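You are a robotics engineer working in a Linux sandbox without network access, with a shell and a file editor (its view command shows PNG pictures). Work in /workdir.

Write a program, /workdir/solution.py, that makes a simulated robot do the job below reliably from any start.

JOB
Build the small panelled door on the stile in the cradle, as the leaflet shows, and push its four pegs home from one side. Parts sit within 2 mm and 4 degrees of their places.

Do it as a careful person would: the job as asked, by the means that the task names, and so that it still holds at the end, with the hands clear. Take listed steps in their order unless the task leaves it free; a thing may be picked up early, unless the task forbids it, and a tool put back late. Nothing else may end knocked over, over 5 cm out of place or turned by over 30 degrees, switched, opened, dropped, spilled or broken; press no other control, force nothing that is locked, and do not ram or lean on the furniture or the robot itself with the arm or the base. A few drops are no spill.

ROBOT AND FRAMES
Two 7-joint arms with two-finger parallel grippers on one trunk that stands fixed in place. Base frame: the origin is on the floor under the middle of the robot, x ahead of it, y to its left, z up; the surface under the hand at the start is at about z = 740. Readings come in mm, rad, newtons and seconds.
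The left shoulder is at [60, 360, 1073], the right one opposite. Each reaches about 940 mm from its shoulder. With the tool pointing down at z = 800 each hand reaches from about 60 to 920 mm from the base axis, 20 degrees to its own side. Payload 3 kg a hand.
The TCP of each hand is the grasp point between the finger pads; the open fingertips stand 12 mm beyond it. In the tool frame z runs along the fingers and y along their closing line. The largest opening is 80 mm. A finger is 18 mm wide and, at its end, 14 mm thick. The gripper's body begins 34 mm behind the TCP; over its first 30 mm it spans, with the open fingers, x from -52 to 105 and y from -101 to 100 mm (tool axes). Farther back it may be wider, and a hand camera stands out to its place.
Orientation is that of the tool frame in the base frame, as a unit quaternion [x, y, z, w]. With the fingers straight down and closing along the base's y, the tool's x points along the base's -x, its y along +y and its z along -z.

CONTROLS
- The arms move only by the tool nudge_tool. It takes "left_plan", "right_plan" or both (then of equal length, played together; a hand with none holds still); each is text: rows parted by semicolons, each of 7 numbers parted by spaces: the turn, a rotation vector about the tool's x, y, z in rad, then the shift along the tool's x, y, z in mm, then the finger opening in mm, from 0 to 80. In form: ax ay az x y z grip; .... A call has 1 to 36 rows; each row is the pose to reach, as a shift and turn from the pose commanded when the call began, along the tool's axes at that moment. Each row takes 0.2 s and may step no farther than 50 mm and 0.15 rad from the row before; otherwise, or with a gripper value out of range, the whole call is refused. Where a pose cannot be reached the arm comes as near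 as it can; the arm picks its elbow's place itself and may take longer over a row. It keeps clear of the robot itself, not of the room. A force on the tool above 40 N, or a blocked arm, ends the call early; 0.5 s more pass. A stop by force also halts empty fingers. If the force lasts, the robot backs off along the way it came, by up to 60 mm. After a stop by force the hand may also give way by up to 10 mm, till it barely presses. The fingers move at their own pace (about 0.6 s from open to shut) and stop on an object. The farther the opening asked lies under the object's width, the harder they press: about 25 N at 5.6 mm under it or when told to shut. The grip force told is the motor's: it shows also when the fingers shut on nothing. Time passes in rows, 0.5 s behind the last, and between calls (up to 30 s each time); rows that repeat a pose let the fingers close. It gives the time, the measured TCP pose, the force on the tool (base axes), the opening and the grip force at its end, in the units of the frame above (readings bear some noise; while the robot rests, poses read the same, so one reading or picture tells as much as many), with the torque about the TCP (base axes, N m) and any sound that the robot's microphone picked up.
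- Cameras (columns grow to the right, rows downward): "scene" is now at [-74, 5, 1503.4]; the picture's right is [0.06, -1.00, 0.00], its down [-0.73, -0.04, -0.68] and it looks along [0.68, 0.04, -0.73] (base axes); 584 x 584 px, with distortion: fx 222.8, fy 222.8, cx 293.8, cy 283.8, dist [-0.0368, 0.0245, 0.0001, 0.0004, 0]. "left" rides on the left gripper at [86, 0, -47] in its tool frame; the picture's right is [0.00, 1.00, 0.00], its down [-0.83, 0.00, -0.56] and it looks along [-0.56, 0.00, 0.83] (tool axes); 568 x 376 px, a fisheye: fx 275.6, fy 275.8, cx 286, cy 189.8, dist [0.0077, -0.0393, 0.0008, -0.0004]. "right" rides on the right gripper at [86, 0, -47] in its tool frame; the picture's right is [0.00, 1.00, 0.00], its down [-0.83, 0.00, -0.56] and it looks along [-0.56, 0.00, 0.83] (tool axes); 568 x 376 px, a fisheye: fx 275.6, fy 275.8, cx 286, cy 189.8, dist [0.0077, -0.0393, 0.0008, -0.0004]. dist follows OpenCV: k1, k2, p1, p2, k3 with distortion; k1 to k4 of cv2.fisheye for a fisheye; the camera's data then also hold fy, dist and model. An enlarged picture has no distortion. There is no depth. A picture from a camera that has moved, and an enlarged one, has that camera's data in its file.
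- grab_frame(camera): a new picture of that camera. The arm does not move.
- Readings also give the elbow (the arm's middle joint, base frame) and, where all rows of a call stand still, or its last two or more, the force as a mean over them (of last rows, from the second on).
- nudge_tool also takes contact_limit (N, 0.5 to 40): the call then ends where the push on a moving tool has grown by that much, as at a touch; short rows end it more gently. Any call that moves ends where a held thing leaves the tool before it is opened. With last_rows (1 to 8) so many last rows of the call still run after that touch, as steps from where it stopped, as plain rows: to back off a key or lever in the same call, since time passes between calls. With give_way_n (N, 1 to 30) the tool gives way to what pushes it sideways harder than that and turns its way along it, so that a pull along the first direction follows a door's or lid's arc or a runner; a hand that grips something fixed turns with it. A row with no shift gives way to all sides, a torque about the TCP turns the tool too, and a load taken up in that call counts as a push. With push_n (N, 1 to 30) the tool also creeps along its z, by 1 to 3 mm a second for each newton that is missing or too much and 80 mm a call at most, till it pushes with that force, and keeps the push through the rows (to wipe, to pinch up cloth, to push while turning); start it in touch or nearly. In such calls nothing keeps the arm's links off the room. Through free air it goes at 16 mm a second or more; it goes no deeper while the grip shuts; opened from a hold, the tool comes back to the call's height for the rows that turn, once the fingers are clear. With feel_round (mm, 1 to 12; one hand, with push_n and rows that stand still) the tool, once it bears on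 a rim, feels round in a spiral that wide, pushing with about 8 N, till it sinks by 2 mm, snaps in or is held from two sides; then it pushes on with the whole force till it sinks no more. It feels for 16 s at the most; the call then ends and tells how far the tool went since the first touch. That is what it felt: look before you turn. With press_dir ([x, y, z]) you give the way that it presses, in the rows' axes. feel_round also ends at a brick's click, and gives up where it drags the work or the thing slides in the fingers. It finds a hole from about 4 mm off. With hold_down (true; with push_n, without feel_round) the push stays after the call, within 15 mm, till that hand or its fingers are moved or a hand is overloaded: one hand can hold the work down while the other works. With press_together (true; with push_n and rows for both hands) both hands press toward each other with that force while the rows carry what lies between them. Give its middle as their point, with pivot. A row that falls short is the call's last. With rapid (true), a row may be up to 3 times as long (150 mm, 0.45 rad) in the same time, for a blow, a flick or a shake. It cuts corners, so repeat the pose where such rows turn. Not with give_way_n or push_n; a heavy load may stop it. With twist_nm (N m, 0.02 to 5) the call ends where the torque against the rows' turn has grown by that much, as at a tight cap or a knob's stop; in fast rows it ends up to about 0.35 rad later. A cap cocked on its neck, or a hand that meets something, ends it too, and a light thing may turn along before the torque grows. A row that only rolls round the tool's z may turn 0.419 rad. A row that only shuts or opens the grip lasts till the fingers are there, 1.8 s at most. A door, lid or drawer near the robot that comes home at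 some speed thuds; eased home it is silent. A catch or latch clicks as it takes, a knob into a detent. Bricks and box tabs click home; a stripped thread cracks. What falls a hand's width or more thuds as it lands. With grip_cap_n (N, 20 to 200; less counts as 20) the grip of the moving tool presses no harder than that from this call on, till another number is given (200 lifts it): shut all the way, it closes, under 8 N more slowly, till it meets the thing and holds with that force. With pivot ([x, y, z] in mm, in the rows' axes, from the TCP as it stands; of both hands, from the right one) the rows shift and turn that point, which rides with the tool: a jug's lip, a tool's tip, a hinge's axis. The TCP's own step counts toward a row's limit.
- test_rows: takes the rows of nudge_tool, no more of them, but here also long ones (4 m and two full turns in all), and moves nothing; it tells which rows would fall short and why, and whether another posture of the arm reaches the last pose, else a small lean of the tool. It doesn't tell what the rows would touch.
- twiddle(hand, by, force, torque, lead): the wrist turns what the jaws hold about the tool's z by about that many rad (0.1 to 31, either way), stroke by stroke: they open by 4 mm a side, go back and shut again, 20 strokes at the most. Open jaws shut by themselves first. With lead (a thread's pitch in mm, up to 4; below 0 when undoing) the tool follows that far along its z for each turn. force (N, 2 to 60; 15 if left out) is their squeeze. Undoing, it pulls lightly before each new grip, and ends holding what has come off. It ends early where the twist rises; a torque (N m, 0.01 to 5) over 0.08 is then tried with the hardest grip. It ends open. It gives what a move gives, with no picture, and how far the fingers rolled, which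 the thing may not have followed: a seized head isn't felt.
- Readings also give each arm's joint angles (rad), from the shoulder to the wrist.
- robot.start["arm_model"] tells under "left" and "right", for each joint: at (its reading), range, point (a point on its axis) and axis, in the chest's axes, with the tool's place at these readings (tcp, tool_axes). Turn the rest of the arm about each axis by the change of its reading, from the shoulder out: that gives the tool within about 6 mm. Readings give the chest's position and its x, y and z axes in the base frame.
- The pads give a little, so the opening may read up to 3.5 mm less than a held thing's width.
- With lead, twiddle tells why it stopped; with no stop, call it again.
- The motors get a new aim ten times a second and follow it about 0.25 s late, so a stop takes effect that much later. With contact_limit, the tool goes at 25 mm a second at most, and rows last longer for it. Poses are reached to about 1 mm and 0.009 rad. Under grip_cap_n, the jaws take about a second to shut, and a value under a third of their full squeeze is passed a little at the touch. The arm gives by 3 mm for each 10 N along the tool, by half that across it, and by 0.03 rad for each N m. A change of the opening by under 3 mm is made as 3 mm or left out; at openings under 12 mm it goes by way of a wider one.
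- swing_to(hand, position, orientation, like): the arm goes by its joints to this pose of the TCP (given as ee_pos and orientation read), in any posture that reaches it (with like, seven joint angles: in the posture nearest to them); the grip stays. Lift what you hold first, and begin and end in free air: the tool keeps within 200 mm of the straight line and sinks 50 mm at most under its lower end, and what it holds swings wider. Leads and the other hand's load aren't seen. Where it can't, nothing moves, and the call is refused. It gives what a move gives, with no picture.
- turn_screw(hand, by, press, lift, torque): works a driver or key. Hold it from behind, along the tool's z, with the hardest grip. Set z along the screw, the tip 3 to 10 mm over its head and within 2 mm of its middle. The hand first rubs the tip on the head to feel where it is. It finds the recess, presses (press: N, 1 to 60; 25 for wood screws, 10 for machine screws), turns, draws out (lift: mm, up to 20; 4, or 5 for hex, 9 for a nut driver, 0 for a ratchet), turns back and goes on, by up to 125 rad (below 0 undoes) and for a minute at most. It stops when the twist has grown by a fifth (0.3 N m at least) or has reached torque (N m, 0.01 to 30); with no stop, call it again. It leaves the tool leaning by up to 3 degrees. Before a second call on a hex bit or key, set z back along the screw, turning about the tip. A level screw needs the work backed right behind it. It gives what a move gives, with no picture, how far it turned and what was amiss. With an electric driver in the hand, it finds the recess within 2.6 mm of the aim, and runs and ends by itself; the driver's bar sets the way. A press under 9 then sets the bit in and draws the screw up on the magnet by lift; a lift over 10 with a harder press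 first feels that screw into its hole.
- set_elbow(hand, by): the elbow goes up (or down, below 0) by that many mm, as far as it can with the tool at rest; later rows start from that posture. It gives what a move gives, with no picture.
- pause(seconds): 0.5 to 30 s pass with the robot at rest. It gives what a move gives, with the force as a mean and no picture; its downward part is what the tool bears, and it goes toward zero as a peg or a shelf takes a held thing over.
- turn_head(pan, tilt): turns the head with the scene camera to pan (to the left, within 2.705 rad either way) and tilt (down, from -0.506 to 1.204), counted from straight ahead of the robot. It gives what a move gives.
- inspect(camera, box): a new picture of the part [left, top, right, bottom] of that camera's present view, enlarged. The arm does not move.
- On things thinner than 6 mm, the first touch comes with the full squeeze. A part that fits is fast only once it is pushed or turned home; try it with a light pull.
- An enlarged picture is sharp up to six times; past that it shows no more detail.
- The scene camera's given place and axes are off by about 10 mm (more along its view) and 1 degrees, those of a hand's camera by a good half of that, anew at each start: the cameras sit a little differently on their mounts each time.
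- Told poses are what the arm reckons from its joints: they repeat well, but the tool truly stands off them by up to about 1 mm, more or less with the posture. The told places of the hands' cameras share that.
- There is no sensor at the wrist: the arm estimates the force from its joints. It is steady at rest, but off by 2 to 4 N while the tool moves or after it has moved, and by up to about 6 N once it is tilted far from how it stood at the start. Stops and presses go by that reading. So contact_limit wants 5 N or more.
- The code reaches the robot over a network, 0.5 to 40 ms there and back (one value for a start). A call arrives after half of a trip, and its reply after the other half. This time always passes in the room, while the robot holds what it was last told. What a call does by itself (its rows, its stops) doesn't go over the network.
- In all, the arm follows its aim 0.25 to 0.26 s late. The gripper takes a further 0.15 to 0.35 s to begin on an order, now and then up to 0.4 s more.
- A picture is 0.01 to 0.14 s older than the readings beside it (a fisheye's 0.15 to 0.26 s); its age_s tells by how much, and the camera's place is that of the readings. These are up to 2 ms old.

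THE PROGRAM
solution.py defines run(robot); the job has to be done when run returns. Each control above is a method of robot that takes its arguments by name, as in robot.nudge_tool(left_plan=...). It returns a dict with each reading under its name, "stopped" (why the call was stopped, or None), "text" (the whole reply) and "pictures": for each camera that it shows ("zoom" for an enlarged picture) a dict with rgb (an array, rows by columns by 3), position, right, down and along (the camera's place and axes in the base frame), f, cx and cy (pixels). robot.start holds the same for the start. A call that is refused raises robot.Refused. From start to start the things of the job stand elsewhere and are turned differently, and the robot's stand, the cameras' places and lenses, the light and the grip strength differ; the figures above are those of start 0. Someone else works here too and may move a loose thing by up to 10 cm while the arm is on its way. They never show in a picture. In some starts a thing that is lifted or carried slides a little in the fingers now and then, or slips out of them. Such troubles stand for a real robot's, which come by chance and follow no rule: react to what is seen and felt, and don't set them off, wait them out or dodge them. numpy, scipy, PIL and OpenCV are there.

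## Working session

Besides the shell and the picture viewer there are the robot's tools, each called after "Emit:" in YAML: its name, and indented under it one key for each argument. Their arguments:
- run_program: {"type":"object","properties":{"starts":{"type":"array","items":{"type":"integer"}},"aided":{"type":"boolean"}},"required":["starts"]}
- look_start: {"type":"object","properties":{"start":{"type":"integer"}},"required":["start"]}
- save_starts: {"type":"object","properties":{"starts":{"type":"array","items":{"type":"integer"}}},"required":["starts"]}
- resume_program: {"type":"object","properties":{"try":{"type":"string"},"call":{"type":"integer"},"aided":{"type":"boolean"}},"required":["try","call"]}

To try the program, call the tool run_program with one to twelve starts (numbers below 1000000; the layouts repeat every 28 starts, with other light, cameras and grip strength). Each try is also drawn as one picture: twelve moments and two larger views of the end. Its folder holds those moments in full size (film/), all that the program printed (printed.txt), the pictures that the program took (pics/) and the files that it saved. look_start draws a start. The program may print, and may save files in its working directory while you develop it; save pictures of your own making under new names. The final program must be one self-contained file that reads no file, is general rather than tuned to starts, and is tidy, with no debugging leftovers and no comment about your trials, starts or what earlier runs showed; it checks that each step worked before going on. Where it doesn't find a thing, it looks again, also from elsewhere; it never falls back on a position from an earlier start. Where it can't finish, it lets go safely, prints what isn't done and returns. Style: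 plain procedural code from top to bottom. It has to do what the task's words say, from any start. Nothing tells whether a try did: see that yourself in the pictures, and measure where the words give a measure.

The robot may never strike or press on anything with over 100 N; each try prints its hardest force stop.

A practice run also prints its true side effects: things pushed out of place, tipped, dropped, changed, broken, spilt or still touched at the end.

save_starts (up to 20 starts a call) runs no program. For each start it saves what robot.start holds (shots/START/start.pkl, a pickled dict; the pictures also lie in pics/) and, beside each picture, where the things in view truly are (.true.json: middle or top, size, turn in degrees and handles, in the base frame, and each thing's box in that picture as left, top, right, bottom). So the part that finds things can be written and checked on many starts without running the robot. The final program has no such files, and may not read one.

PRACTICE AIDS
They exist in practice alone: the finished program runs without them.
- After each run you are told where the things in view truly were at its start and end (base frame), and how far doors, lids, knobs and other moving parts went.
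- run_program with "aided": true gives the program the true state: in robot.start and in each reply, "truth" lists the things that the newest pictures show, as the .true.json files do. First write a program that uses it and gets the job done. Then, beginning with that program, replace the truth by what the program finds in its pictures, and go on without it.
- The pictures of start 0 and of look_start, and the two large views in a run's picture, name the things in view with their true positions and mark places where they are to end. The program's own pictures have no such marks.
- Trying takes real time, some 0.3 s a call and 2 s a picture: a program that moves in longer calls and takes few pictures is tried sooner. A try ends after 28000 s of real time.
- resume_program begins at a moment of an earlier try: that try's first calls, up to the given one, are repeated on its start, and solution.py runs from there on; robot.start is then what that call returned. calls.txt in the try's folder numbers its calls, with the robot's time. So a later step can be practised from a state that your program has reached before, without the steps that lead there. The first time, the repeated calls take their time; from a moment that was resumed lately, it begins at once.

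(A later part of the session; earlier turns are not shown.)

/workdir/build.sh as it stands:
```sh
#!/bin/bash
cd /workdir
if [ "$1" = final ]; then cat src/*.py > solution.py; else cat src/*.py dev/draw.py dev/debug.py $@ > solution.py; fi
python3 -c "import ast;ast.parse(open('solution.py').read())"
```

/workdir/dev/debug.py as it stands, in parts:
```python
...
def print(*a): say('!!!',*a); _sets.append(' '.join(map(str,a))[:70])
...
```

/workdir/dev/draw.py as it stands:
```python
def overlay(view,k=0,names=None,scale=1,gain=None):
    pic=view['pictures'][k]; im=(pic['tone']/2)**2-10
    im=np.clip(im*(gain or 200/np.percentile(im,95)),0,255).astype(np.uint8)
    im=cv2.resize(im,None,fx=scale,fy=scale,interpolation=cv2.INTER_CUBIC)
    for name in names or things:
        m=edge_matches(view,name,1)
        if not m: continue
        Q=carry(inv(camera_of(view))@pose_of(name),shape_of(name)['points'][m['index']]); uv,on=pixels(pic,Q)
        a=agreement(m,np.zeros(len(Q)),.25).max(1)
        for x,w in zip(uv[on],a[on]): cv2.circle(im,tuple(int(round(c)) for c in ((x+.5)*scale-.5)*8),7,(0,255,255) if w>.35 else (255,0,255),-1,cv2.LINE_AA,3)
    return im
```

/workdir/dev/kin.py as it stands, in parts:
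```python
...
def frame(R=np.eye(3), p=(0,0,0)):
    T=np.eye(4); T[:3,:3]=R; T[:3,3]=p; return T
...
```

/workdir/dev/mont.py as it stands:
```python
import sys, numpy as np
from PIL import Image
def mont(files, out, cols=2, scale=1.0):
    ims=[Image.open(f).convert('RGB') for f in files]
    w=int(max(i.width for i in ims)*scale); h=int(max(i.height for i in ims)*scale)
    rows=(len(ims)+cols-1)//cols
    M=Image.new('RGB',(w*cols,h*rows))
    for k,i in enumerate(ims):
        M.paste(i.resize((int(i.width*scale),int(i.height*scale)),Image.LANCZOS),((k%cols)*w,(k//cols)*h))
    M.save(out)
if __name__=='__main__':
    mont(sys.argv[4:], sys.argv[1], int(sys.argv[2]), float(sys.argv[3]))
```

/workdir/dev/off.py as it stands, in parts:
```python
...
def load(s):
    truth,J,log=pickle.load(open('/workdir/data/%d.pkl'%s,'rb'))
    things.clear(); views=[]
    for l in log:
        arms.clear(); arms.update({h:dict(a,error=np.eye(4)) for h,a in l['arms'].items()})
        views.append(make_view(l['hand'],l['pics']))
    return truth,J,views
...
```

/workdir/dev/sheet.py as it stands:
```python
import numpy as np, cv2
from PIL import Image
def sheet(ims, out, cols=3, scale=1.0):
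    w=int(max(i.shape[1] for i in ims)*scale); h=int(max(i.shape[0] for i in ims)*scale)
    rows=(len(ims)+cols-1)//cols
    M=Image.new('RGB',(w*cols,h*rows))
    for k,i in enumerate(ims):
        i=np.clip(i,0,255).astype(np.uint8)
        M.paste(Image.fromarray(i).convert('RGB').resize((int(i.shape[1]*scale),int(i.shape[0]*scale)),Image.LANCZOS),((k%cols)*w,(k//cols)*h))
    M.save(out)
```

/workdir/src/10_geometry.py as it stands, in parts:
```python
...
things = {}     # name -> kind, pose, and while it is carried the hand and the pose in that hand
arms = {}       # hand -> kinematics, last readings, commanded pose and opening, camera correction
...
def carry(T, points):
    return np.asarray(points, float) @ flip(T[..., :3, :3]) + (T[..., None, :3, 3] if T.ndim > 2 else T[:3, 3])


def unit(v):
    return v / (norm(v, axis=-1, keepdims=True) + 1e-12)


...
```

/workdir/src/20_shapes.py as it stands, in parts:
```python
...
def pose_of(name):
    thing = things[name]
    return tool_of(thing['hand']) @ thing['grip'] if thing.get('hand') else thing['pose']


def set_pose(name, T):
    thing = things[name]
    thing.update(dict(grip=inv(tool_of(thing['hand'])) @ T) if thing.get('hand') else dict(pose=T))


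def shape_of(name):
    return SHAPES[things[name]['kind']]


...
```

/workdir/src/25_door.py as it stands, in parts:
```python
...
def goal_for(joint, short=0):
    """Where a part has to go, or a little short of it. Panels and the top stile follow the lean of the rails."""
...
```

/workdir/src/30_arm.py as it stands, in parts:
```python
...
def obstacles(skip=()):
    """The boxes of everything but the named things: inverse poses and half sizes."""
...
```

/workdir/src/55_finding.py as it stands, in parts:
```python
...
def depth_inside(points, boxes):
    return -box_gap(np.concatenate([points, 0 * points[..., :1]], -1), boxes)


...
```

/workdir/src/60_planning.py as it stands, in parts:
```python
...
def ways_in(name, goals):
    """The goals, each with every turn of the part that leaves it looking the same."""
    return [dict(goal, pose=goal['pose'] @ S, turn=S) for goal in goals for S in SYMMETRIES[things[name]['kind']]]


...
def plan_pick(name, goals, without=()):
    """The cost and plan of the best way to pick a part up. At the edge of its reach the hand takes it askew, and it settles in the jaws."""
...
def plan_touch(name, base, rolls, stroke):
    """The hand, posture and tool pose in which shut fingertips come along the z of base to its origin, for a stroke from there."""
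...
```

```bash
cd /workdir; cat src/65_looking.py src/40_motion.py; sed -n 100,178p src/20_shapes.py
```

```text
# ---------------------------------------------------------------- looking

def look(robot, hand, *subjects):
    """A wide picture from where the hand stands, or one round the first set of points, and one round each further set."""
    note(robot.pause(seconds=.5))
    shots = []
    for points in subjects:
        low, high = np.array([98, 0]), np.array([474, 376])
        if points is not None:
            Q = carry(inv(arms[hand]['pose'] @ CAMERA @ arms[hand]['lens']), points)
            uv = np.clip((286, 190) + 276 * unit(Q[:, :2]) * np.arctan2(norm(Q[:, :2], axis=1), Q[:, 2])[:, None], low, high)
            half = np.clip(np.ptp(uv, axis=0).max() / 2 + 8, 48, 150)
            middle = np.clip((uv.min(0) + uv.max(0)) / 2, low + half, high - half)
            low, high = middle - half, middle + half
        shots.append(robot.inspect(camera=hand, box=[int(v) for v in (*low, *high)])['pictures']['zoom'])
    return make_view(hand, shots)


def corners_of(name):
    return carry(pose_of(name), shape_of(name)['corners'])


def patch(centre, radius):
    return centre + grid((-radius, radius), (-radius, radius), [0])


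def survey(robot, hand, centre, radius, sides):
    """Views of a round area from several sides, each an azimuth and an elevation."""
    views = []
    rest(robot, OTHER[hand])
    for azimuth, elevation in sides:
        posture = viewpoint(hand, patch(centre, radius / 2), azimuth, elevation, 190 + radius)
        if posture is not None:
            travel(robot, hand, posture)
            views.append(look(robot, hand, patch(centre, radius), *(patch(p, radius * .4) for p in patch(centre, radius * .4))))
    return views


def find_jig(robot):
    """Finds the jig with the parts that stand on it, and calibrates the cameras. Returns the left hand's views."""
    for hand in HANDS:
        rest(robot, hand)
    for pan in (0, 20, -20):
        views = []
        for hand in HANDS:
            if pan:
                glide(robot, hand, forward(hand, resting_posture(hand))[0] @ spin(Z, pan) @ spin(Y, 15))
            views.append(look(robot, hand, None))
        board = find_board(views)
        if board is not None:
            things['jig'] = dict(kind='jig', pose=board)
            things.update({name: dict(kind=kind, pose=board @ T) for name, (kind, T) in ON_THE_JIG.items()})
            views = survey(robot, 'right', carry(board, (-20, -230, 40)), 150, ((0, 35), (-55, 55), (70, 55), (0, 80)))
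            left = survey(robot, 'left', carry(board, (-10, 330, 20)), 210, ((0, 68), (60, 55), (-45, 50), (-95, 60)))
            if calibrate(views + left):
                learn_board_colour(views + left)
                return left
    raise Setback('the jig was not found')


def weigh_rails(views, names):
    """Adds what the views tell of holes and grooves, then makes one rail the middle one and turns the grooves right."""
    rails = [name for name in things if 'rail' in name]
    for name in names:
        things[name]['votes'] = things[name].get('votes', 0) + rail_evidence(views, name)
    middle = max(rails, key=lambda name: things[name]['votes'][0] - things[name]['votes'][1:].max())
    for name in rails:
        thing = things[name]
        if not thing.get('joint'):
            thing['kind'] = 'middle rail' if name == middle else 'end rail'
            if thing['kind'] == 'end rail' and thing['votes'][2] > thing['votes'][1]:
                set_pose(name, pose_of(name) @ spin(Z, 180))
                thing['votes'] = thing['votes'][[0, 2, 1]]


def find_parts(robot, kinds, centre, views=()):
    """Looks for loose parts, given as name -> kind: near the centre first, then over the whole bench."""
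    areas = [centre] + list(carry(pose_of('jig'), grid((-60, -260), (330, 0, -330), [20])))
    for needed, area in itertools.product(FOUND, sorted(areas, key=lambda p: norm(p - centre))):
        if not views:
            views = survey(robot, 'left' if area[1] > 0 else 'right', area, 210, ((0, 68), (60, 55), (-60, 55), (0, 45)))
            settle(views)
        guesses = {}
        for name, kind in kinds.items():
            if name not in things:
                guesses[kind] = guesses.get(kind) or guess_poses(views, SHAPES[kind], area, 330)
                if pick_out(views, name, kind, guesses[kind], needed) > needed and 'rail' in name:
                    things[name]['votes'] = rail_evidence(views, name)
        if all(name in things for name in kinds):
            adjust(views, [[name] for name in kinds])
            return weigh_rails(views, [])
        views = ()
    raise Setback('not found: ' + ', '.join(name for name in kinds if name not in things))


def view_suits(view):
    votes = np.concatenate([support([view], name) for name in standing()])
    return votes.sum() / (len(votes) + 150)


def settle(views):
    """Places each view by the things it shows, follows the jig, which stands loose, and measures how the door's parts lean."""
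    door = ['stile'] + list(fitted().values())
    set_pose('stile', pose_of('jig') @ ON_THE_JIG['stile'][1])
    for joint in [joint for joint in JOINTS if joint in fitted()]:
        set_pose(fitted()[joint], frame(p=-way_into(joint) * things[fitted()[joint]]['proud']) @ seat_of(joint))
    for view in views:
        found = []
        for mm in (0, 2.5, 7):
            if max(found, default=[0])[0] < (.62 if mm < 5 else .42):
                view['slack'] = np.zeros(6)
                if mm:
                    place_view(view, mm, .25)
                adjust([view], width=1.2, slack=(1.2 + mm / 2, .22))
                found.append((view_suits(view) - max(mm / 80, norm(view['slack'][:3]) / 40 - .03), list(view['slack'])))
        view['slack'] = np.array(max(found)[1])
    riders = [name for name in standing() if over_board(pose_of(name)[:3, 3])]
    pushed = np.mean([norm(view['slack'][:3]) for view in views]) > 1.6 and max(map(view_suits, views)) > .52
    adjust(views, [riders], spread=((5, 5, .1), (.005, .005, .7)) if pushed else ((.6, .6, .1), (.005, .005, .06)))
    adjust(views, [[name] for name in door], width=.7, spread=(.3, .3))
    for view in views:
        mount = CAMERA @ arms[view['hand']]['lens']
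        arms[view['hand']]['error'] = mount @ twist(view['slack']) @ inv(mount)


def slides(name):
    """Poses to which a held part may have slid between the pads, as changes in its own frame."""
    pads = inv(things[name]['grip']) @ shift(z=3)
    reach = min(1, shape_of(name)['radius'] / 60)
    steps = grid(np.arange(-15, 16, 1.5) * reach, [0], np.arange(-9, 22, 1.5) * reach, np.arange(-30, 31, 1.5))
    return pads @ frame(turn(Y, np.radians(steps[:, 3])), steps[:, :3]) @ inv(pads)


def skids(name, stroke):
    """Poses to which a part that lies may have been pushed by a stroke, as changes in its own frame."""
    steps, T = grid(np.linspace(0, 1, int(norm(stroke) / 2)), np.arange(-20, 21, 2), np.arange(-24, 25, 2)), pose_of(name)
    middles = T[:3, 3] + steps[:, :1] * stroke + steps[:, 1:2] * unit(np.cross(Z, stroke))
    return inv(T) @ frame(turn(Z, np.radians(steps[:, 2])) @ T[:3, :3], middles)


def refit(views, name, changes=None, mm=2, degrees=2):
    """Measures a part anew where it is thought to be, or after the likeliest of the changes; tells how well it then suits."""
    settle(views)
    shape, starts, found = shape_of(name), [pose_of(name)], []
    if changes is not None:
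        others = pose_of(name) @ changes
        others = others[np.argsort(-likeness(views, shape, others, 100))[:200]]
        for T in others[np.argsort(-likeness(views, shape, others, 600))[:40]]:
            if len(starts) < 4 and min(largest_gap(name, T, start) for start in starts) > 3:
                starts.append(T)
    for T in starts:
        set_pose(name, T)
        search(views, [name], mm, degrees)
        for width in (1, .6):
            adjust(views, [[name]], [], width, (mm * .7, degrees * .7), slack=None)
        found.append((suits(views, name) - (.05 if found else 0), pose_of(name)))
    score, T = max(found, key=lambda f: f[0])
    set_pose(name, T if score > SEEN else starts[0])
    return score


def largest_gap(name, A, B):
    """How far the farthest corner of a part moves from one pose to the other."""
    return norm(carry(A, shape_of(name)['corners']) - carry(B, shape_of(name)['corners']), axis=1).max()


def as_told(hand, T):
    """The pose that the arm must be told for its tool to stand at T."""
    return T @ inv(arms[hand]['error'])


# ---------------------------------------------------------------- moving

def glide(robot, hand, target, step=30, **limits):
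    """Moves the tool in a straight line; tells whether it went all the way."""
    arm = arms[hand]
    way = untwist(inv(arm['aim']) @ target)
    count = int(min(36, max(1, np.ceil(norm(way[:3]) / step), np.ceil(norm(way[3:]) / .1))))
    rows = ';'.join(' '.join('%.5f' % v for v in (*way[3:] * k, *way[:3] * k, arm['opening']))
                    for k in np.arange(1, count + 1) / count)
    reply = note(robot.nudge_tool(**{hand + '_plan': rows}, **limits))
    stopped, arm['hindered'] = reply['stopped'], 'meet the other arm' in reply['text']
    if stopped and "row's line" in stopped:
        gone = (inv(arm['aim']) @ arm['pose'])[:3, 3] @ unit(way[:3]) / max(norm(way[:3]), .1)
        arm['aim'] = arm['aim'] @ twist(way * gone)
    elif stopped or apart(arm['pose'], target)[0] > 4 + norm(arm['force']):
        arm['aim'] = arm['pose']
    else:
        arm['aim'] = target
    return arm['aim'] is target


def push(robot, hand, way, distance, force):
    """Moves slowly along the way until the force is met; tells whether it went the whole distance."""
    legs = int(np.ceil(distance / 50))
    return all(glide(robot, hand, frame(p=way * distance / legs) @ arms[hand]['aim'], 1.5, contact_limit=force)
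               for _ in range(legs))


def set_jaws(robot, hand, opening):
    """Opens or shuts the jaws and waits till they stand still."""
    arm = arms[hand]
    arm['opening'] = min(opening, 80)
    for _ in range(4):
        before = arm['gap']
        note(robot.nudge_tool(**{hand + '_plan': ';'.join(['0 0 0 0 0 0 %.1f' % arm['opening']] * 3)}))
        if min(abs(arm['gap'] - before), abs(arm['gap'] - arm['opening'])) < 1:
            break


def route(hand, goal):
    """Postures through which the joints can go straight to the goal without touching anything."""
    start, limits = arms[hand]['joints'], arms[hand]['range']
    boxes = obstacles(held_by(hand) + held_by(OTHER[hand]))
    other = arm_balls(OTHER[hand], load=True)

    def room(q):
        spheres = arm_balls(hand, q, load=True)
        return np.minimum(box_gap(spheres, boxes), ball_gap(spheres[:, ::2], other[::2]) - 10)

    ends = np.array([start, goal])
    at_ends = room(ends)

    def free(a, b):
        q = np.linspace(a, b, int(abs(b - a).max() / .05) + 3)
        needed = np.minimum(30, at_ends - 2 + 60 * abs(q[:, None] - ends).max(2)).min(1)
        return all((room(q[k::4]) > needed[k::4]).all() for k in (2, 0, 1, 3) if len(q) > k)

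    if free(start, goal):
        return [goal]
    vias = []
    for q in (start, goal):
        for back, up in ((60, 0), (0, 60), (0, 140), (120, 60), (180, 150)):
            vias += nearest_posture(hand, shift(-back / 2, 0, up) @ forward(hand, q)[0] @ shift(z=-back / 2), q)
    mixed = start + (goal - start) * dice.uniform(0, 1, (240, 1)) + dice.normal(0, 1, (240, 7)) * dice.uniform(.1, .6, (240, 1))
    mixed = np.clip(mixed, limits[:, 0] + .25, limits[:, 1] - .25)
    mixed = mixed[(mixed[:, 3] > .9) & (mixed[:, 3] < 2.6) & (forward(hand, mixed)[0][:, 0, 3] > 330)]
    nodes = np.array([start, goal] + vias + list(mixed[room(mixed) > 40][:60]))
    length = norm(nodes[:, None] - nodes, axis=2) + .3
    length[0, 1], tested = np.inf, set()
    for _ in range(150):
        cost, before = length[0].copy(), np.zeros(len(nodes), int)
        for _ in range(4):
            through = cost[:, None] + length
            before = np.where(through.min(0) < cost, through.argmin(0), before)
            cost = np.minimum(cost, through.min(0))
        if not np.isfinite(cost[1]):
            break
        path = [1]
        while path[0]:
            path.insert(0, before[path[0]])
        legs = [leg for leg in zip(path, path[1:]) if leg not in tested]
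        for i, j in legs:
            if not free(nodes[i], nodes[j]):
                length[i, j] = length[j, i] = np.inf
                break
            tested.add((i, j))
        else:
            return list(nodes[path[1:]])
    raise Setback('no free way for the %s arm' % hand)


def swing(robot, hand, q, halvings=2):
    """One swing to the given joint angles; where that is refused, two of half the length."""
    arm, T = arms[hand], forward(hand, q)[0]
    try:
        reply = note(robot.swing_to(hand=hand, position=T[:3, 3].tolist(), like=q.tolist(),
                                    orientation=Rotation.from_matrix(T[:3, :3]).as_quat().tolist()))
    except robot.Refused as refusal:
        if not halvings:
            raise Setback('the %s arm would not swing: %s' % (hand, refusal))
        swing(robot, hand, (arm['joints'] + q) / 2, halvings - 1)
        return swing(robot, hand, q, halvings - 1)
    if reply['stopped'] or apart(arm['pose'], T)[0] > 5:
        arm['aim'] = arm['pose']
        raise Setback('the %s arm stopped on its way: %s' % (hand, reply['stopped']))
    arm['aim'] = T


def travel(robot, hand, goal):
    """Takes the arm through free air to the given joint angles, in short swings."""
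    arm, stride = arms[hand], .55 if held_by(hand) else .8
    arm['error'] = np.eye(4)
    for via in route(hand, goal):
        count = int(np.ceil(max(abs((via - arm['joints']) * [1, 1, 1, 1, 1, 1, .4]).max() / stride, .01)))
        for q in np.linspace(arm['joints'], via, count + 1)[1:]:
            swing(robot, hand, q)


def resting_posture(hand):
    """The arm on its own side, above and before the jig."""
    if 'rest' not in arms[hand]:
        options = postures(hand, shift(470, 380 * SIDE[hand], 1090) @ DOWN)
        arms[hand]['rest'] = options[strain(hand, options).argmin()]
    return arms[hand]['rest']


def rest(robot, hand):
    if abs(arms[hand]['joints'] - resting_posture(hand)).max() > .15:
        travel(robot, hand, resting_posture(hand))
    bulk = [block((-14, 21), (-3.5, 3.5), (-3.5, 3.5)), block((-14, 0), (-5.5, 5.5), (-5.5, 5.5))]
    shape = make_shape(blocks, bulk, 3, rims, own_edges=False)
    side, ways = sample_lines([((-13, 6.5, 0), (0, 6.5, 0)), ((0, 3.9, 0), (18, 3.9, 0))], 1)
    for T in spin(X, np.arange(0, 360, 12)):
        for key, rows in (('points', carry(T, side)), ('ways', ways), ('normals', np.tile(T[:3, 1], (len(side), 1)))):
            shape[key] = np.r_[shape[key], rows]
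    return shape


def jig_shape():
    """The board with cradle, socket block, peg block and panel racks; z = 0 on the bench."""
    bulk = [block((-170, 170), (-430, 430), (0, 12)), block((-69.8, -44), (-375, -215), (12, 64))]
    for k in (-1, 1):
        bulk += [block((11.4 * k, 27 * k), (-95, 95), (12, 63)), block((-14, 14), (150.6 * k, 164 * k), (12, 52))]
        bulk += [block((x - 14, x + 14), (41 * k - 290, 58 * k - 290), (12, 52)) for x in (30, 105)]
    sockets = [block(x, (200, 400), (12, 44)) for x in ((-78, -64.5), (-55.5, -42))]
    sockets += [block((-64.5, -55.5), y, (12, 44)) for y in ((200, 216.3), (243.7, 286.3), (313.7, 356.3), (383.7, 400))]
    room = [block((-78, -42), (200, 400), (12, 44)), block((-12, 12), (-150, 150), (12, 36)),
            block((-600, 500), (-900, 900), (-80, 0)), block((-200, 400), (-1200, -640), (0, 330)),
            block((-150, 400), (620, 1000), (0, 130))]
    room += [block((195 + .6 * z, 500), (0, 460), (z, z + 45)) for z in range(0, 270, 45)]
    return make_shape(bulk + sockets, bulk + room, 5)


SHAPES = {'rail': rail_shape((-20, 20)), 'middle rail': rail_shape((-13, 13)), 'end rail': rail_shape((-20, 13), True),
          'stile': stile_shape(), 'panel': panel_shape(), 'peg': peg_shape(), 'jig': jig_shape()}
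HALF_TURNS = [np.eye(4), spin(Y, 180), spin(Z, 180), spin(X, 180)]
SYMMETRIES = {'middle rail': HALF_TURNS, 'end rail': HALF_TURNS[:2], 'stile': HALF_TURNS[::2],
              'panel': HALF_TURNS, 'peg': list(spin(X, np.arange(0, 360, 15)))}


def tool_of(hand):
    """Where the tool truly stands: the pose told, put right by what its camera last saw."""
    return arms[hand]['pose'] @ arms[hand]['error']


def pose_of(name):
    thing = things[name]
    return tool_of(thing['hand']) @ thing['grip'] if thing.get('hand') else thing['pose']


def set_pose(name, T):
    thing = things[name]
    thing.update(dict(grip=inv(tool_of(thing['hand'])) @ T) if thing.get('hand') else dict(pose=T))


def shape_of(name):
    return SHAPES[things[name]['kind']]


def held_by(hand):
    return [name for name, thing in things.items() if thing.get('hand') == hand]


def carried():
    """The part that is between the jaws of a hand, if there is one."""
    return next((name for name, thing in things.items() if thing.get('hand') and not thing.get('rides')), None)


def let_go(name, lost=False):
    things[name].update(pose=pose_of(name), hand=None, rides=False, lost=lost)


def standing():
    """The things that are in no hand, and whose place is known."""
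    return [name for name, thing in things.items() if not thing.get('hand') and not thing.get('lost')]


def loose(kind=None):
    """The parts that are still to be fitted."""
    return [name for name, thing in things.items()
            if name not in ('jig', 'stile') and not thing.get('joint') and kind in (None, thing['kind'])]


def fitted():
    """The name of the part in each joint that is filled."""
    return {thing['joint']: name for name, thing in things.items() if thing.get('joint')}
```

```bash
cd /workdir; cat runs/045_start42/log.txt | cut -c1-220 | head -80; ls runs/045_start42 | head -50
```

```text
[   0   0] --- step
[  70  70] calibrated True [789.9  -20.12 739.83  -0.01   0.04  -0.04] [array([ 6.83, 10.9 ,  0.85,  0.56,  0.44,  0.28]), array([  0.33,   0.07, -10.36,  -0.16,  -0.42,   0.13])] [0.8  0.8  0.71 0.81 0.68 0.69 0.62 0.8 
[ 162  70]  pick_out rail 1 0.73 [814.54 297.24 779.8 ]
[ 169  70]  pick_out rail 2 0.65 [730.16 209.98 836.23]
[ 177  70]  pick_out rail 3 0.67 [779.14 282.05 763.04]
[ 179  70]  votes {'rail 1': ('end', [-193.0, 0.0, -162.0]), 'rail 2': ('end', [-130.0, 0.0, -178.0]), 'rail 3': ('mid', [0.0, -64.0, -44.0])}
[ 179  70] --- step
[ 179  70] put aside rail 1
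[ 179  70] take rail 1 end rail left w 40.0 skew 0 tcp in part [-8.6  0.  21.5] z [ 0.02  0.35 -0.94] from None
[ 196  75]  refit v1 rail 1 score 0.88 n [264] moved [-0.1  0.1  0.1 -0.  -0.1 -0.2] at [814.5 297.1 779.9] views [0.68] [0.6]
[ 205  79]  gap left 39.8
[ 213  83]  refit v2 rail 1 score 0.79 n [213] moved [ 0.4  0.3  0.1  0.   0.4 -0. ] at [814.2 296.7 839.5] views [0.49] [0.4] gap 39.8
[ 213  83]  votes {'rail 1': ('end', [-197.0, 0.0, -162.0]), 'rail 2': ('end', [-130.0, 0.0, -178.0]), 'rail 3': ('mid', [0.0, -64.0, -44.0])}
[ 224  88]  refit v3 rail 1 score 0.71 n [215] moved [ 0.1  0.   0.1 -0.   0.1  0.2] at [525.7 340.5 805.8] views [0.15] [0.2] gap 39.8
[ 230  90]  push left asked 8.0 went 5.8 limit 8 False F [-0.4  0.5  1. ]
[ 235  95]  refit v4 rail 1 score 0.78 n [264] moved [ 0.   0.  -0.1 -0.   0.1 -0.1] at [525.2 340.  750.4] views [0.55] [0.6]
[ 235  95] --- step
[ 237  95] !!! there is no grip on the middle rail
[ 237  95] --- step
[ 307 124]  pick_out rail 3 0.69 [779.31 281.87 762.64]
[ 307 124]  votes {'rail 1': ('end', [-197.0, 0.0, -162.0]), 'rail 2': ('end', [-130.0, 0.0, -178.0]), 'rail 3': ('mid', [0.0, -36.0, -78.0])}
[ 307 124] --- step
[ 310 124] !!! there is no grip on the middle rail
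[ 310 124] --- step
[ 374 154]  pick_out rail 3 0.68 [779.39 281.9  762.49]
[ 374 154]  votes {'rail 1': ('end', [-197.0, 0.0, -162.0]), 'rail 2': ('end', [-130.0, 0.0, -178.0]), 'rail 3': ('mid', [0.0, -77.0, -36.0])}
[ 374 154] --- step
[ 378 154] !!! there is no grip on the middle rail
[ 378 154] --- step
[ 441 184]  pick_out rail 3 0.69 [779.33 281.91 762.51]
[ 441 184]  votes {'rail 1': ('end', [-197.0, 0.0, -162.0]), 'rail 2': ('end', [-130.0, 0.0, -178.0]), 'rail 3': ('mid', [0.0, -77.0, -38.0])}
[ 441 184] --- step
[ 444 184] !!! there is no grip on the middle rail
[ 458 185] !!! not in place: middle rail, left end rail, right end rail, left panel, right panel, top stile, lower left peg, lower right peg, upper left peg, upper right peg
[ 458 185] end; robot time 205
calls.txt
film
film.png
finds.pkl
log.txt
pics
printed.txt
refits.pkl
solution.py
state_0.pkl
state_124.pkl
state_154.pkl
state_184.pkl
state_70.pkl
state_95.pkl
v001_rail_1.jpg
v002_rail_1.jpg
v003_rail_1.jpg
v004_rail_1.jpg
```

```bash
cd /workdir; cat dev/off.py dev/resume.py; ls runs/045_start42/pics | sed -n 1,200p | tr '\n' ' '; cat runs/038_start14/log.txt | cut -c1-200 | head -40
```

```text
import sys,glob,pickle,time
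sys.path.insert(0,'/workdir/dev')
from sheet import sheet
for _f in sorted(glob.glob('/workdir/src/*.py')): exec(compile(open(_f).read(),_f,'exec'))
exec(open('/workdir/dev/draw.py').read())
np.set_printoptions(precision=2,suppress=True,linewidth=170)
def load(s):
    truth,J,log=pickle.load(open('/workdir/data/%d.pkl'%s,'rb'))
    things.clear(); views=[]
    for l in log:
        arms.clear(); arms.update({h:dict(a,error=np.eye(4)) for h,a in l['arms'].items()})
        views.append(make_view(l['hand'],l['pics']))
    return truth,J,views
import json
from PIL import Image
def shots_of(run):
    return sorted(glob.glob('/workdir/runs/%s/pics/*zoom.png'%run),key=lambda f:int(f.split('/')[-1].split('_')[0]))
def read_shot(f):
    d=json.load(open(f[:-3]+'json')); d['rgb']=np.array(Image.open(f).convert('RGB')); return d
def snap(run,k,key='refits'):
    r=pickle.load(open('/workdir/runs/%s/%s.pkl'%(run,key),'rb'))[k]; arms.update(r['arms']); things.clear(); things.update(r['things']); F=shots_of(run)
    return r,[dict(v,pictures=make_view(v['hand'],[read_shot(F[i]) for i in v['shots']])['pictures']) for v in r['views']]
def show(ims,cols,scale=1,out='/tmp/m.jpg'):
    ims=[cv2.resize(i,None,fx=scale,fy=scale,interpolation=cv2.INTER_AREA) for i in ims]; ims+=[0*ims[0]]*(-len(ims)%cols)
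    Image.fromarray(np.concatenate([np.concatenate(ims[k:k+cols],1) for k in range(0,len(ims),cols)])).save(out,quality=88)
# usage: resume.py RUN CALL [call offset]  -> debug build with the saved state embedded
import sys,base64,subprocess,zlib
run,call=sys.argv[1],int(sys.argv[2])
b=base64.b64encode(zlib.compress(open('/workdir/runs/%s/state_%d.pkl'%(run,call),'rb').read())).decode()
open('/tmp/res.py','w').write('''
import base64,zlib
def set_up_arms(start):
    t,a=pickle.loads(zlib.decompress(base64.b64decode(%r))); things.update(t); arms.update(a); note(start); _calls[0]=%d
'''%(b,call))
subprocess.run(['/workdir/build.sh','/tmp/res.py']+sys.argv[3:])
000_left.json 000_left.png 000_right.json 000_right.png 000_scene.json 000_scene.png 004_zoom.json 004_zoom.png 007_zoom.json 007_zoom.png 012_zoom.json 012_zoom.png 013_zoom.json 013_zoom.png 014_zoom.json 014_zoom.png 015_zoom.json 015_zoom.png 016_zoom.json 016_zoom.png 020_zoom.json 020_zoom.png 021_zoom.json 021_zoom.png 022_zoom.json 022_zoom.png 023_zoom.json 023_zoom.png 024_zoom.json 024_zoom.png 029_zoom.json 029_zoom.png 030_zoom.json 030_zoom.png 031_zoom.json 031_zoom.png 032_zoom.json 032_zoom.png 033_zoom.json 033_zoom.png 037_zoom.json 037_zoom.png 038_zoom.json 038_zoom.png 039_zoom.json 039_zoom.png 040_zoom.json 040_zoom.png 041_zoom.json 041_zoom.png 048_zoom.json 048_zoom.png 049_zoom.json 049_zoom.png 050_zoom.json 050_zoom.png 051_zoom.json 051_zoom.png 052_zoom.json 052_zoom.png 056_zoom.json 056_zoom.png 057_zoom.json 057_zoom.png 058_zoom.json 058_zoom.png 059_zoom.json 059_zoom.png 060_zoom.json 060_zoom.png 065_zoom.json 065_zoom.png 066_zoom.json 066_zoom.png 067_zoom.json 067_zoom.png 068_zoom.json 068_zoom.png 069_zoom.json 069_zoom.png 074_zoom.json 074_zoom.png 075_zoom.json 075_zoom.png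 076_zoom.json 076_zoom.png 077_zoom.json 077_zoom.png 078_zoom.json 078_zoom.png 083_zoom.json 083_zoom.png 084_zoom.json 084_zoom.png 093_zoom.json 093_zoom.png 094_zoom.json 094_zoom.png 099_zoom.json 099_zoom.png 100_zoom.json 100_zoom.png 107_zoom.json 107_zoom.png 108_zoom.json 108_zoom.png 112_zoom.json 112_zoom.png 113_zoom.json 113_zoom.png 114_zoom.json 114_zoom.png 115_zoom.json 115_zoom.png 116_zoom.json 116_zoom.png 119_zoom.json 119_zoom.png 120_zoom.json 120_zoom.png 121_zoom.json 121_zoom.png 122_zoom.json 122_zoom.png 123_zoom.json 123_zoom.png 128_zoom.json 128_zoom.png 129_zoom.json 129_zoom.png 130_zoom.json 130_zoom.png 131_zoom.json 131_zoom.png 132_zoom.json 132_zoom.png 136_zoom.json 136_zoom.png 137_zoom.json 137_zoom.png 138_zoom.json 138_zoom.png 139_zoom.json 139_zoom.png 140_zoom.json 140_zoom.png 145_zoom.json 145_zoom.png 146_zoom.json 146_zoom.png 147_zoom.json 147_zoom.png 148_zoom.json 148_zoom.png 149_zoom.json 149_zoom.png 152_zoom.json 152_zoom.png 153_zoom.json 153_zoom.png 154_zoom.json 154_zoom.png 155_zoom.json 155_zoom.png 156_zoom.json 156_zoom.png 161_zoom.json 161_zoom.png 162_zoom.json 162_zoom.png 163_zoom.json 163_zoom.png 164_zoom.json 164_zoom.png 165_zoom.json 165_zoom.png 168_zoom.json 168_zoom.png 169_zoom.json 169_zoom.png 170_zoom.json 170_zoom.png 171_zoom.json 171_zoom.png 172_zoom.json 172_zoom.png 177_zoom.json 177_zoom.png 178_zoom.json 178_zoom.png 179_zoom.json 179_zoom.png 180_zoom.json 180_zoom.png 181_zoom.json 181_zoom.png 184_zoom.json 184_zoom.png 185_zoom.json 185_zoom.png [   0   0] --- step
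[  56  70] calibrated True [790.32 -20.79 740.27  -0.02  -0.02  -0.03] [array([-0.15, -6.64,  0.48, -0.23, -0.06, -0.16]), array([  1.65,   1.42, -10.73,  -0.44,  -0.11,   0.27])] [0.82 0.79 0.7  0.76
[ 101  70]  pick_out rail 1 0.70 [814.85 296.56 780.19]
[ 104  70]  pick_out rail 2 0.69 [730.44 209.22 836.27]
[ 107  70]  pick_out rail 3 0.68 [779.45 281.34 763.35]
[ 107  70]  votes {'rail 1': ('end', [-199.0, 0.0, -162.0]), 'rail 2': ('end', [-136.0, 0.0, -157.0]), 'rail 3': ('mid', [0.0, -65.0, -38.0])}
[ 107  70] --- step
[ 107  70] put aside rail 1
[ 108  70] take rail 1 end rail left w 40.0 skew 0 tcp in part [  8.6   0.  -21.5] z [ 0.02  0.35 -0.94] from None
[ 122  75]  refit v1 rail 1 score 0.88 n [260] moved [ 0.1  0.  -0.  -0.  -0.   0.2] at [814.9 296.5 780.3] views [0.68] [0.5]
[ 128  79]  gap left 39.8
[ 134  83]  refit v2 rail 1 score 0.77 n [205] moved [-0.1 -0.  -0.3  0.2  0.1 -0.5] at [814.7 296.8 840.1] views [0.51] [0.4] gap 39.8
[ 134  83]  votes {'rail 1': ('end', [-204.0, 0.0, -162.0]), 'rail 2': ('end', [-136.0, 0.0, -157.0]), 'rail 3': ('mid', [0.0, -65.0, -38.0])}
[ 144  89]  refit v3 rail 1 score 0.71 n [209] moved [-0.1  0.4 -0.3 -0.1  0.1 -0.3] at [525.4 339.2 806. ] views [0.35] [0.4] gap 39.8
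[ 150  91]  push left asked 8.0 went 4.5 limit 8 False F [ 0.7 -0.4 -1.6]
[ 153  96]  refit v4 rail 1 score 0.75 n [258] moved [ 0.  -0.   0.   0.   0.1 -0.2] at [525.9 339.8 751.6] views [0.56] [0.5]
[ 153  96] --- step
[ 157  96] drag rail 3 [25.  0.  0.]
[ 160  97]  gap left 0.0
[ 164 102]  refit v5 rail 3 score 0.79 n [250] moved [ 0.3 -0.1  0.1 -0.   0.1 -0.1] at [779.4 281.4 763.1] views [0.63] [0.5]
[ 176 109]  refit v6 rail 3 score 0.74 n [274] moved [-0.2 23.3  1.  -0.6 -0.1  0.5] at [802.7 281.7 763.3] views [0.64] [0.5]
[ 176 109] --- step
[ 176 109] take rail 3 middle rail left w 40.0 skew 0 tcp in part [-9.  0. 20.] z [ 0.01 -0.   -1.  ] from None
[ 182 116]  refit v7 rail 3 score 0.85 n [295] moved [ 0.1 -0.3 -0.2 -0.   0.3 -0.4] at [802.4 281.9 763.2] views [0.62] [1.]
[ 189 120]  gap left 39.5
[ 196 124]  refit v8 rail 3 score 0.79 n [236] moved [ 0.  -0.2 -0.   0.2 -0.2 -0.1] at [802.4 282.1 823.2] views [0.52] [0.9] gap 39.5
[ 196 124]  votes {'rail 1': ('end', [-204.0, 0.0, -162.0]), 'rail 2': ('end', [-136.0, 0.0, -157.0]), 'rail 3': ('mid', [0.0, -72.0, -45.0])}
[ 205 130] insert rail 3 middle rail left short 0 z [1. 0. 0.]
[ 219 141]  refit v9 rail 3 score 0.75 n [238, 435] moved [-0.3  0.5 -0.3  0.1 -0.1  0.2] at [789.8 -20.2 932. ] views [0.57 0.71] [0.8 0.8] gap 39.5
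[ 219 141]  votes {'rail 1': ('end', [-204.0, 0.0, -162.0]), 'rail 2': ('end', [-136.0, 0.0, -157.0]), 'rail 3': ('mid', [0.0, -145.0, -59.0])}
[ 228 150]  refit v10 rail 3 score 0.74 n [238, 425] moved [ 0.1  0.1  0.   0.1 -0.   0.1] at [790.1 -21.  902. ] views [0.56 0.7 ] [0.9 0.6] gap 39.5
[ 237 152]  push left asked 38.1 went 34.7 limit 8 False F [0.8 1.1 2.2]
[ 246 162]  refit v11 rail 3 score 0.82 n [253, 451] moved [ 0.1 -0.  -0.   0.  -0.1 -0.4] at [790.2 -20.8 868.6] views [0.63 0.73] [0.8 0.6]
[ 246 162] SEATED rail 3 middle rail [0.22 0.32 0.5 ] jig [790.09 -20.95 740.3   -0.03]
[ 246 162] --- step
[ 249 164] take rail 1 end rail left w 40.0 skew 0 tcp in part [-9.  0. -0.] z [ 0.   -0.01 -1.  ] from None
[ 254 172]  refit v12 rail 1 score 0.74 n [304] moved [ 0.1  0.1 -0.   0.1  0.   0.6] at [525.8 339.8 751.5] views [0.65] [0.9]
[ 258 176]  gap left 39.5
[ 263 180]  refit v13 rail 1 score 0.74 n [253] moved [ 0.3 -0.4  0.   0.2 -0.2  0.4] at [526.5 340.  811. ] views [0.58] [0.3] gap 39.5
[ 263 180]  votes {'rail 1': ('end', [-209.0, 0.0, -167.0]), 'rail 2': ('end', [-136.0, 0.0, -157.0])}
```

```bash
cd /workdir; python3 dev/mont.py /tmp/m.jpg 2 0.6 runs/045_start42/pics/{112,119,128,136}_zoom.png; cat > dev/t20.py <<'E'
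exec(open('/workdir/dev/off.py').read())
t,a=pickle.load(open('/workdir/runs/045_start42/state_95.pkl','rb')); things.update(t); arms.update(a)
name='rail 3'; goals=[goal_for('middle rail',0)]
T, (middle, half), boxes = pose_of(name), shape_of(name)['boxes'][0], obstacles([name])
print(T,middle,half); print(pose_of('rail 2'))
skin, up = carry(T, shape_of(name)['skin']), abs(T[2, :3]).argmax()
rolls=range(0,360,180)
for distance, axis, sign in itertools.product(range(25, 170, 40), {0, 1, 2} - {up}, (-1, 1)):
    way = unit(sign * T[:3, axis] * [1, 1, 0])
    spot = carry(T, middle) - sign * T[:3, axis] * (half[axis] + 19) + (half[up] - 5.5) * Z
    d=depth_inside(np.concatenate([skin + way * mm for mm in range(5, distance + 15, 5)]), boxes)
    plan = plan_touch(name, frame(np.c_[np.cross(Z, way), way, -Z], spot), rolls, way * (distance + 12))
    set_pose(name, frame(p=way * distance) @ T)
    helps = plan_pick(name, ways_in(name, goals))[0]
    set_pose(name, T)
    print(distance,way,spot,'depth',d,'touch',bool(plan),'helps',helps)
print(plan_pick(name, ways_in(name, goals),['rail 2']))
E
python3 dev/t20.py
```

```text
[[  0.     1.     0.06 778.83]
 [ -0.     0.06  -1.   281.94]
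 [ -1.     0.     0.   763.03]
 [  0.     0.     0.     1.  ]] [0. 0. 0.] [11. 20. 52.]
[[ -1.     0.    -0.   729.87]
 [ -0.    -1.     0.   209.8 ]
 [ -0.     0.     1.   836.24]
 [  0.     0.     0.     1.  ]]
25 [-1.   -0.06 -0.  ] [817.77 284.09 768.63] depth 15.247314 touch True helps inf
25 [1.   0.06 0.  ] [739.89 279.78 768.43] depth -0.099975586 touch False helps 0.40625081601545876
25 [-0.06  1.   -0.  ] [782.76 211.04 768.68] depth -0.09729004 touch False helps inf
25 [ 0.06 -1.    0.  ] [774.91 352.83 768.38] depth -0.09094238 touch True helps inf
65 [-1.   -0.06 -0.  ] [817.77 284.09 768.63] depth 15.402527 touch False helps inf
65 [1.   0.06 0.  ] [739.89 279.78 768.43] depth -0.099975586 touch False helps 0.549911477273668
65 [-0.06  1.   -0.  ] [782.76 211.04 768.68] depth -0.09729004 touch False helps 3.500204101299653
65 [ 0.06 -1.    0.  ] [774.91 352.83 768.38] depth 6.3401976 touch True helps inf
105 [-1.   -0.06 -0.  ] [817.77 284.09 768.63] depth 15.402527 touch False helps inf
105 [1.   0.06 0.  ] [739.89 279.78 768.43] depth -0.099975586 touch False helps 3.464915830906146
105 [-0.06  1.   -0.  ] [782.76 211.04 768.68] depth -0.09729004 touch False helps 0.3879968825015147
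105 [ 0.06 -1.    0.  ] [774.91 352.83 768.38] depth 8.617126 touch False helps inf
145 [-1.   -0.06 -0.  ] [817.77 284.09 768.63] depth 15.402527 touch False helps 0.41432048935868454
145 [1.   0.06 0.  ] [739.89 279.78 768.43] depth -0.099975586 touch False helps inf
145 [-0.06  1.   -0.  ] [782.76 211.04 768.68] depth -0.09729004 touch False helps 0.0714822686599255
145 [ 0.06 -1.    0.  ] [774.91 352.83 768.38] depth 8.623535 touch False helps inf
(inf, None)
```

View /tmp/m.jpg

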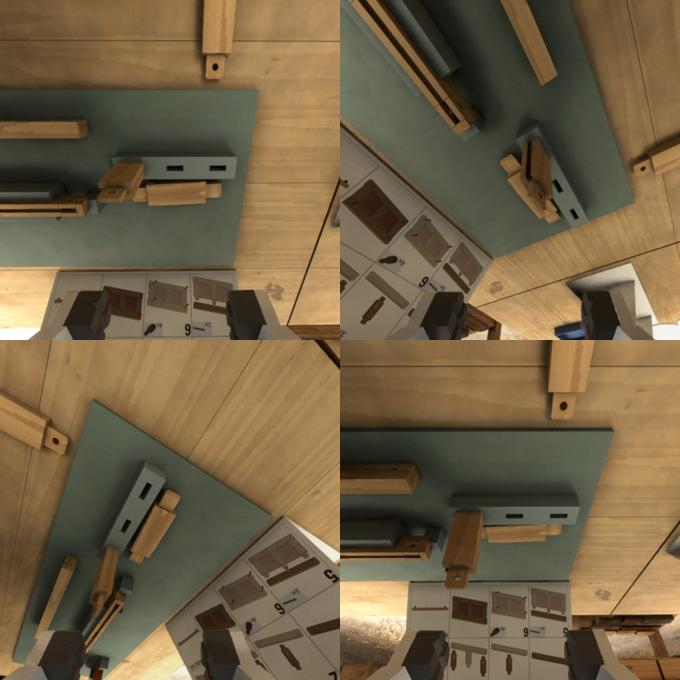

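```bash
cd /workdir; grep -n "def plan_drag" -A22 runs/038_start14/solution.py | head -60; grep -n "^def drag" -A16 runs/038_start14/solution.py | head -24; grep -h -A4 "drag\|shove" runs/0*/log.txt | cut -c1-200 | head -120; grep -l "drag\|shove" runs/0*/log.txt
```

```text
1256:def plan_drag(name, goals):
1257-    """The shortest level stroke that draws a part to where it can be gripped, or None."""
1258-    T, boxes = pose_of(name), obstacles([name])
1259-    skin, best = carry(T, shape_of(name)['skin']) + 2 * Z, (np.inf, None)
1260-    for distance in (25, 45, 75, 110):
1261-        for stroke in turn(Z, np.radians(np.arange(0, 360, 30))) @ X * distance:
1262-            if depth_inside((skin + np.linspace(.2, 1, 9)[:, None, None] * stroke).reshape(-1, 3), boxes) < 1:
1263-                set_pose(name, frame(p=stroke) @ T)
1264-                best = min(best, (plan_pick(name, ways_in(name, goals))[0], stroke), key=lambda b: b[0])
1265-                set_pose(name, T)
1266-        if np.isfinite(best[0]):
1267-            return best[1]
1268-
1269-
1270-def viewpoint(hand, points, azimuth, elevation, distance, later=()):
1271-    """A posture from which the hand's camera sees the points, as nearly as can be from the given side.
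1272-
1273-    later are poses that the other hand will take: it must keep off them all, and see past the first."""
1274-    target, boxes, best = np.mean(points, 0), obstacles(held_by(hand)), (np.inf, None)
1275-    other = [arm_balls(OTHER[hand], q) for q in [None] + [q for T in later for q in nearest_posture(OTHER[hand], T)]]
1276-    hiding, screens = np.concatenate(other[:2]), {name: pose_of(name) for name in standing() if later}
1277-    keep_off = np.concatenate([arm_balls(OTHER[hand], load=True)] + other[1:])
1278-    changes = grid(np.arange(-60, 61, 15), (0, -12, 12, 24), (0, -30, 30), (8, -6, 20))
1649:def drag(robot, name, stroke):
1650-    """Presses lightly on top of a part and draws it along."""
1651-    T = pose_of(name)
1652-    top = T[:3, 3] + Z * min(shape_of(name)['boxes'][0, 1] / (abs(T[2, :3]) + 1e-9))
1653-    hand, touch = put_fingertips(robot, name, top, -Z, stroke)
1654-    for leg in (-2.5 * Z, stroke - 2.5 * Z, stroke + 45 * Z):
1655-        glide(robot, hand, frame(p=leg) @ touch, 2.5)
1656-    things[name]['lost'] = refit([look(robot, hand, None, patch(top + stroke / 2, 110))], name, skids(name, stroke)) < SEEN
1657-
1658-
1659-def free_spots(name):
1660-    """Places on the bench before the board, clear of the other parts, the nearest first."""
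1661-    spots = carry(pose_of('jig'), grid([-265], np.arange(-360, 361, 90), [0]))
1662-    room = -depth_inside(spots[:, None], obstacles([name, 'jig']))
1663-    return spots[np.argsort(norm(spots - pose_of(name)[:3, 3], axis=1) + 10 * np.maximum(0, 170 - room))][:3]
1664-
1665-
[ 157  96] drag rail 3 [25.  0.  0.]
[ 160  97]  gap left 0.0
[ 164 102]  refit v5 rail 3 score 0.79 n [250] moved [ 0.3 -0.1  0.1 -0.   0.1 -0.1] at [779.4 281.4 763.1] views [0.63] [0.5]
[ 176 109]  refit v6 rail 3 score 0.74 n [274] moved [-0.2 23.3  1.  -0.6 -0.1  0.5] at [802.7 281.7 763.3] views [0.64] [0.5]
[ 176 109] --- step
--
[ 291 194] drag rail 3 [25.  0.  0.]
[ 296 197]  gap left 0.0
[ 298 201]  refit v13 rail 3 score 0.80 n [178] moved [ 0.2 -0.   0.1 -0.1  0.2 -0.4] at [768.9 202.7 763.4] views [0.61] [0.5]
[ 310 208]  refit v14 rail 3 score 0.76 n [354] moved [ 0.1 17.3 -0.2 -0.2  0.1 -0.5] at [786.1 202.8 763.3] views [0.66] [0.3]
[ 310 208] --- step
[ 312 208] drag rail 3 [21.65 12.5   0.  ]
[ 314 209]  gap left 0.0
[ 316 213]  refit v15 rail 3 score 0.83 n [356] moved [ 0.  -0.  -0.1  0.   0.   0.1] at [786.1 202.7 763.3] views [0.66] [0.3]
[ 328 220]  refit v16 rail 3 score 0.78 n [354] moved [-0.1  6.6  3.7 -0.1  0.  -0.1] at [792.7 206.4 763.2] views [0.67] [0.6]
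[ 328 220] --- step
--
[ 176 194] drag rail 3 [25.  0.  0.]
[ 180 197]  gap left 0.0
[ 184 201]  refit v1 rail 3 score 0.79 n [182] moved [ 0.2 -0.1  0.  -0.1  0.2 -0.5] at [768.8 202.7 763.3] views [0.61] [0.3]
[ 185 202]   glide True [768.79 202.65 792.54] pos [769.  202.9 792.3] z [-0. -0. -1.] y [-0.2   0.98 -0.  ] F [ 0.6 -0.2 -0.4]
[ 186 203]   glide True [768.79 202.65 782.54] pos [769.8 202.4 786.1] z [ 0. -0. -1.] y [-0.2   0.98 -0.  ] F [-2.6  0.6  7.5]
--
[ 198 208] drag rail 3 [25.  0.  0.]
[ 200 209]  gap left 0.0
[ 204 214]  refit v3 rail 3 score 0.76 n [423] moved [ 1.6  0.8 -0.  -0.   0.5  3.3] at [776.7 202.8 764.9] views [0.7] [0.7]
[ 205 215]   glide True [776.96 202.47 794.35] pos [776.7 202.7 793.7] z [-0.  0. -1.] y [ 0.95 -0.31 -0.  ] F [ 0.4 -0.5 -1.3]
[ 207 216]   glide True [776.96 202.47 784.35] pos [777.3 202.4 786.3] z [ 0.  0. -1.] y [ 0.95 -0.31 -0.  ] F [-3.2  1.1  4.8]
--
[ 219 221] drag rail 3 [25.  0.  0.]
[ 221 222]  gap left 0.0
[ 224 226]  refit v5 rail 3 score 0.80 n [314] moved [-0.1  0.1 -0.1 -0.1 -0.2 -0. ] at [778.9 202.6 763.1] views [0.72] [0.5]
[ 226 227]   glide True [779.01 202.48 792.54] pos [779.4 202.  792.5] z [ 0.  0. -1.] y [0.9  0.44 0.  ] F [-0.5 -1.5  0.5]
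[ 227 228]   glide True [779.01 202.48 782.54] pos [779.8 202.1 786.3] z [ 0.  0. -1.] y [0.9  0.44 0.  ] F [-3.8  2.5  7.2]
--
[   2 194] shove rail 3 left [-1.54 96.99 -0.  ] [  0.5    0.01  -0.87 770.94 131.68 783.44]
[   6 197]  gap left 0.0
[  11 202]  refit v1 rail 3 score 0.67 n [384] moved [-0.2 -0.1 -0.1 -0.1  0.6 -0.8] at [768.8 202.6 762.9] views [0.63] [0.6]
[  36 206]  push left asked 97.0 went 96.2 limit 8 True F [-4.  -0.2 -1. ]
[  40 210]  refit v2 rail 3 score 0.66 n [398] moved [-0.4  2.3 91.6 -0.2  0.  -0.1] at [769.7 294.2 762.9] views [0.63] [0.3]
--
[  63 746] shove peg 4 right [-26.28  26.05  -0.  ] [   0.      0.     -1.    741.76 -215.22  769.55]
[  66 747]  gap right 0.0
[  71 752]  refit v2 peg 4 score 0.79 n [60] moved [ 1.   1.4  1.7  0.8 -1.3  0.1] at [ 728.6 -198.6  761.3] views [0.58] [1.]
[  81 755]  push right asked 37.0 went 36.9 limit 8 True F [ 0.6 -0.2 -0.1]
[  85 759]  refit v3 peg 4 score 0.27 n [96] moved [-0.1  0.3 -0.   0.   0.   0. ] at [ 728.9 -198.7  761.3] views [0.47] [1.2]
--
[ 553 274] shove rail 3 left [-1.3  96.99 -0.  ] [  0.5    0.01  -0.87 772.93 131.41 783.71]
[ 558 277]  gap left 0.0
[ 564 283]  refit v21 rail 3 score 0.81 n [292] moved [-0.5  2.2 -0.8  0.  -0.5  1. ] at [768.8 203.1 763.1] views [0.69] [0.4]
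[ 590 287]  push left asked 97.0 went 97.1 limit 8 True F [-2.6  0.4  0.2]
[ 594 291]  refit v22 rail 3 score 0.78 n [303] moved [ -0.4  -1.  -91.4  -0.2  -0.1   0.1] at [768.5 294.5 763.1] views [0.67] [0.5]
runs/038_start14/log.txt
runs/038_start25/log.txt
runs/039_start25/log.txt
runs/040_start25/log.txt
runs/044_start19/log.txt
runs/045_start53/log.txt
```

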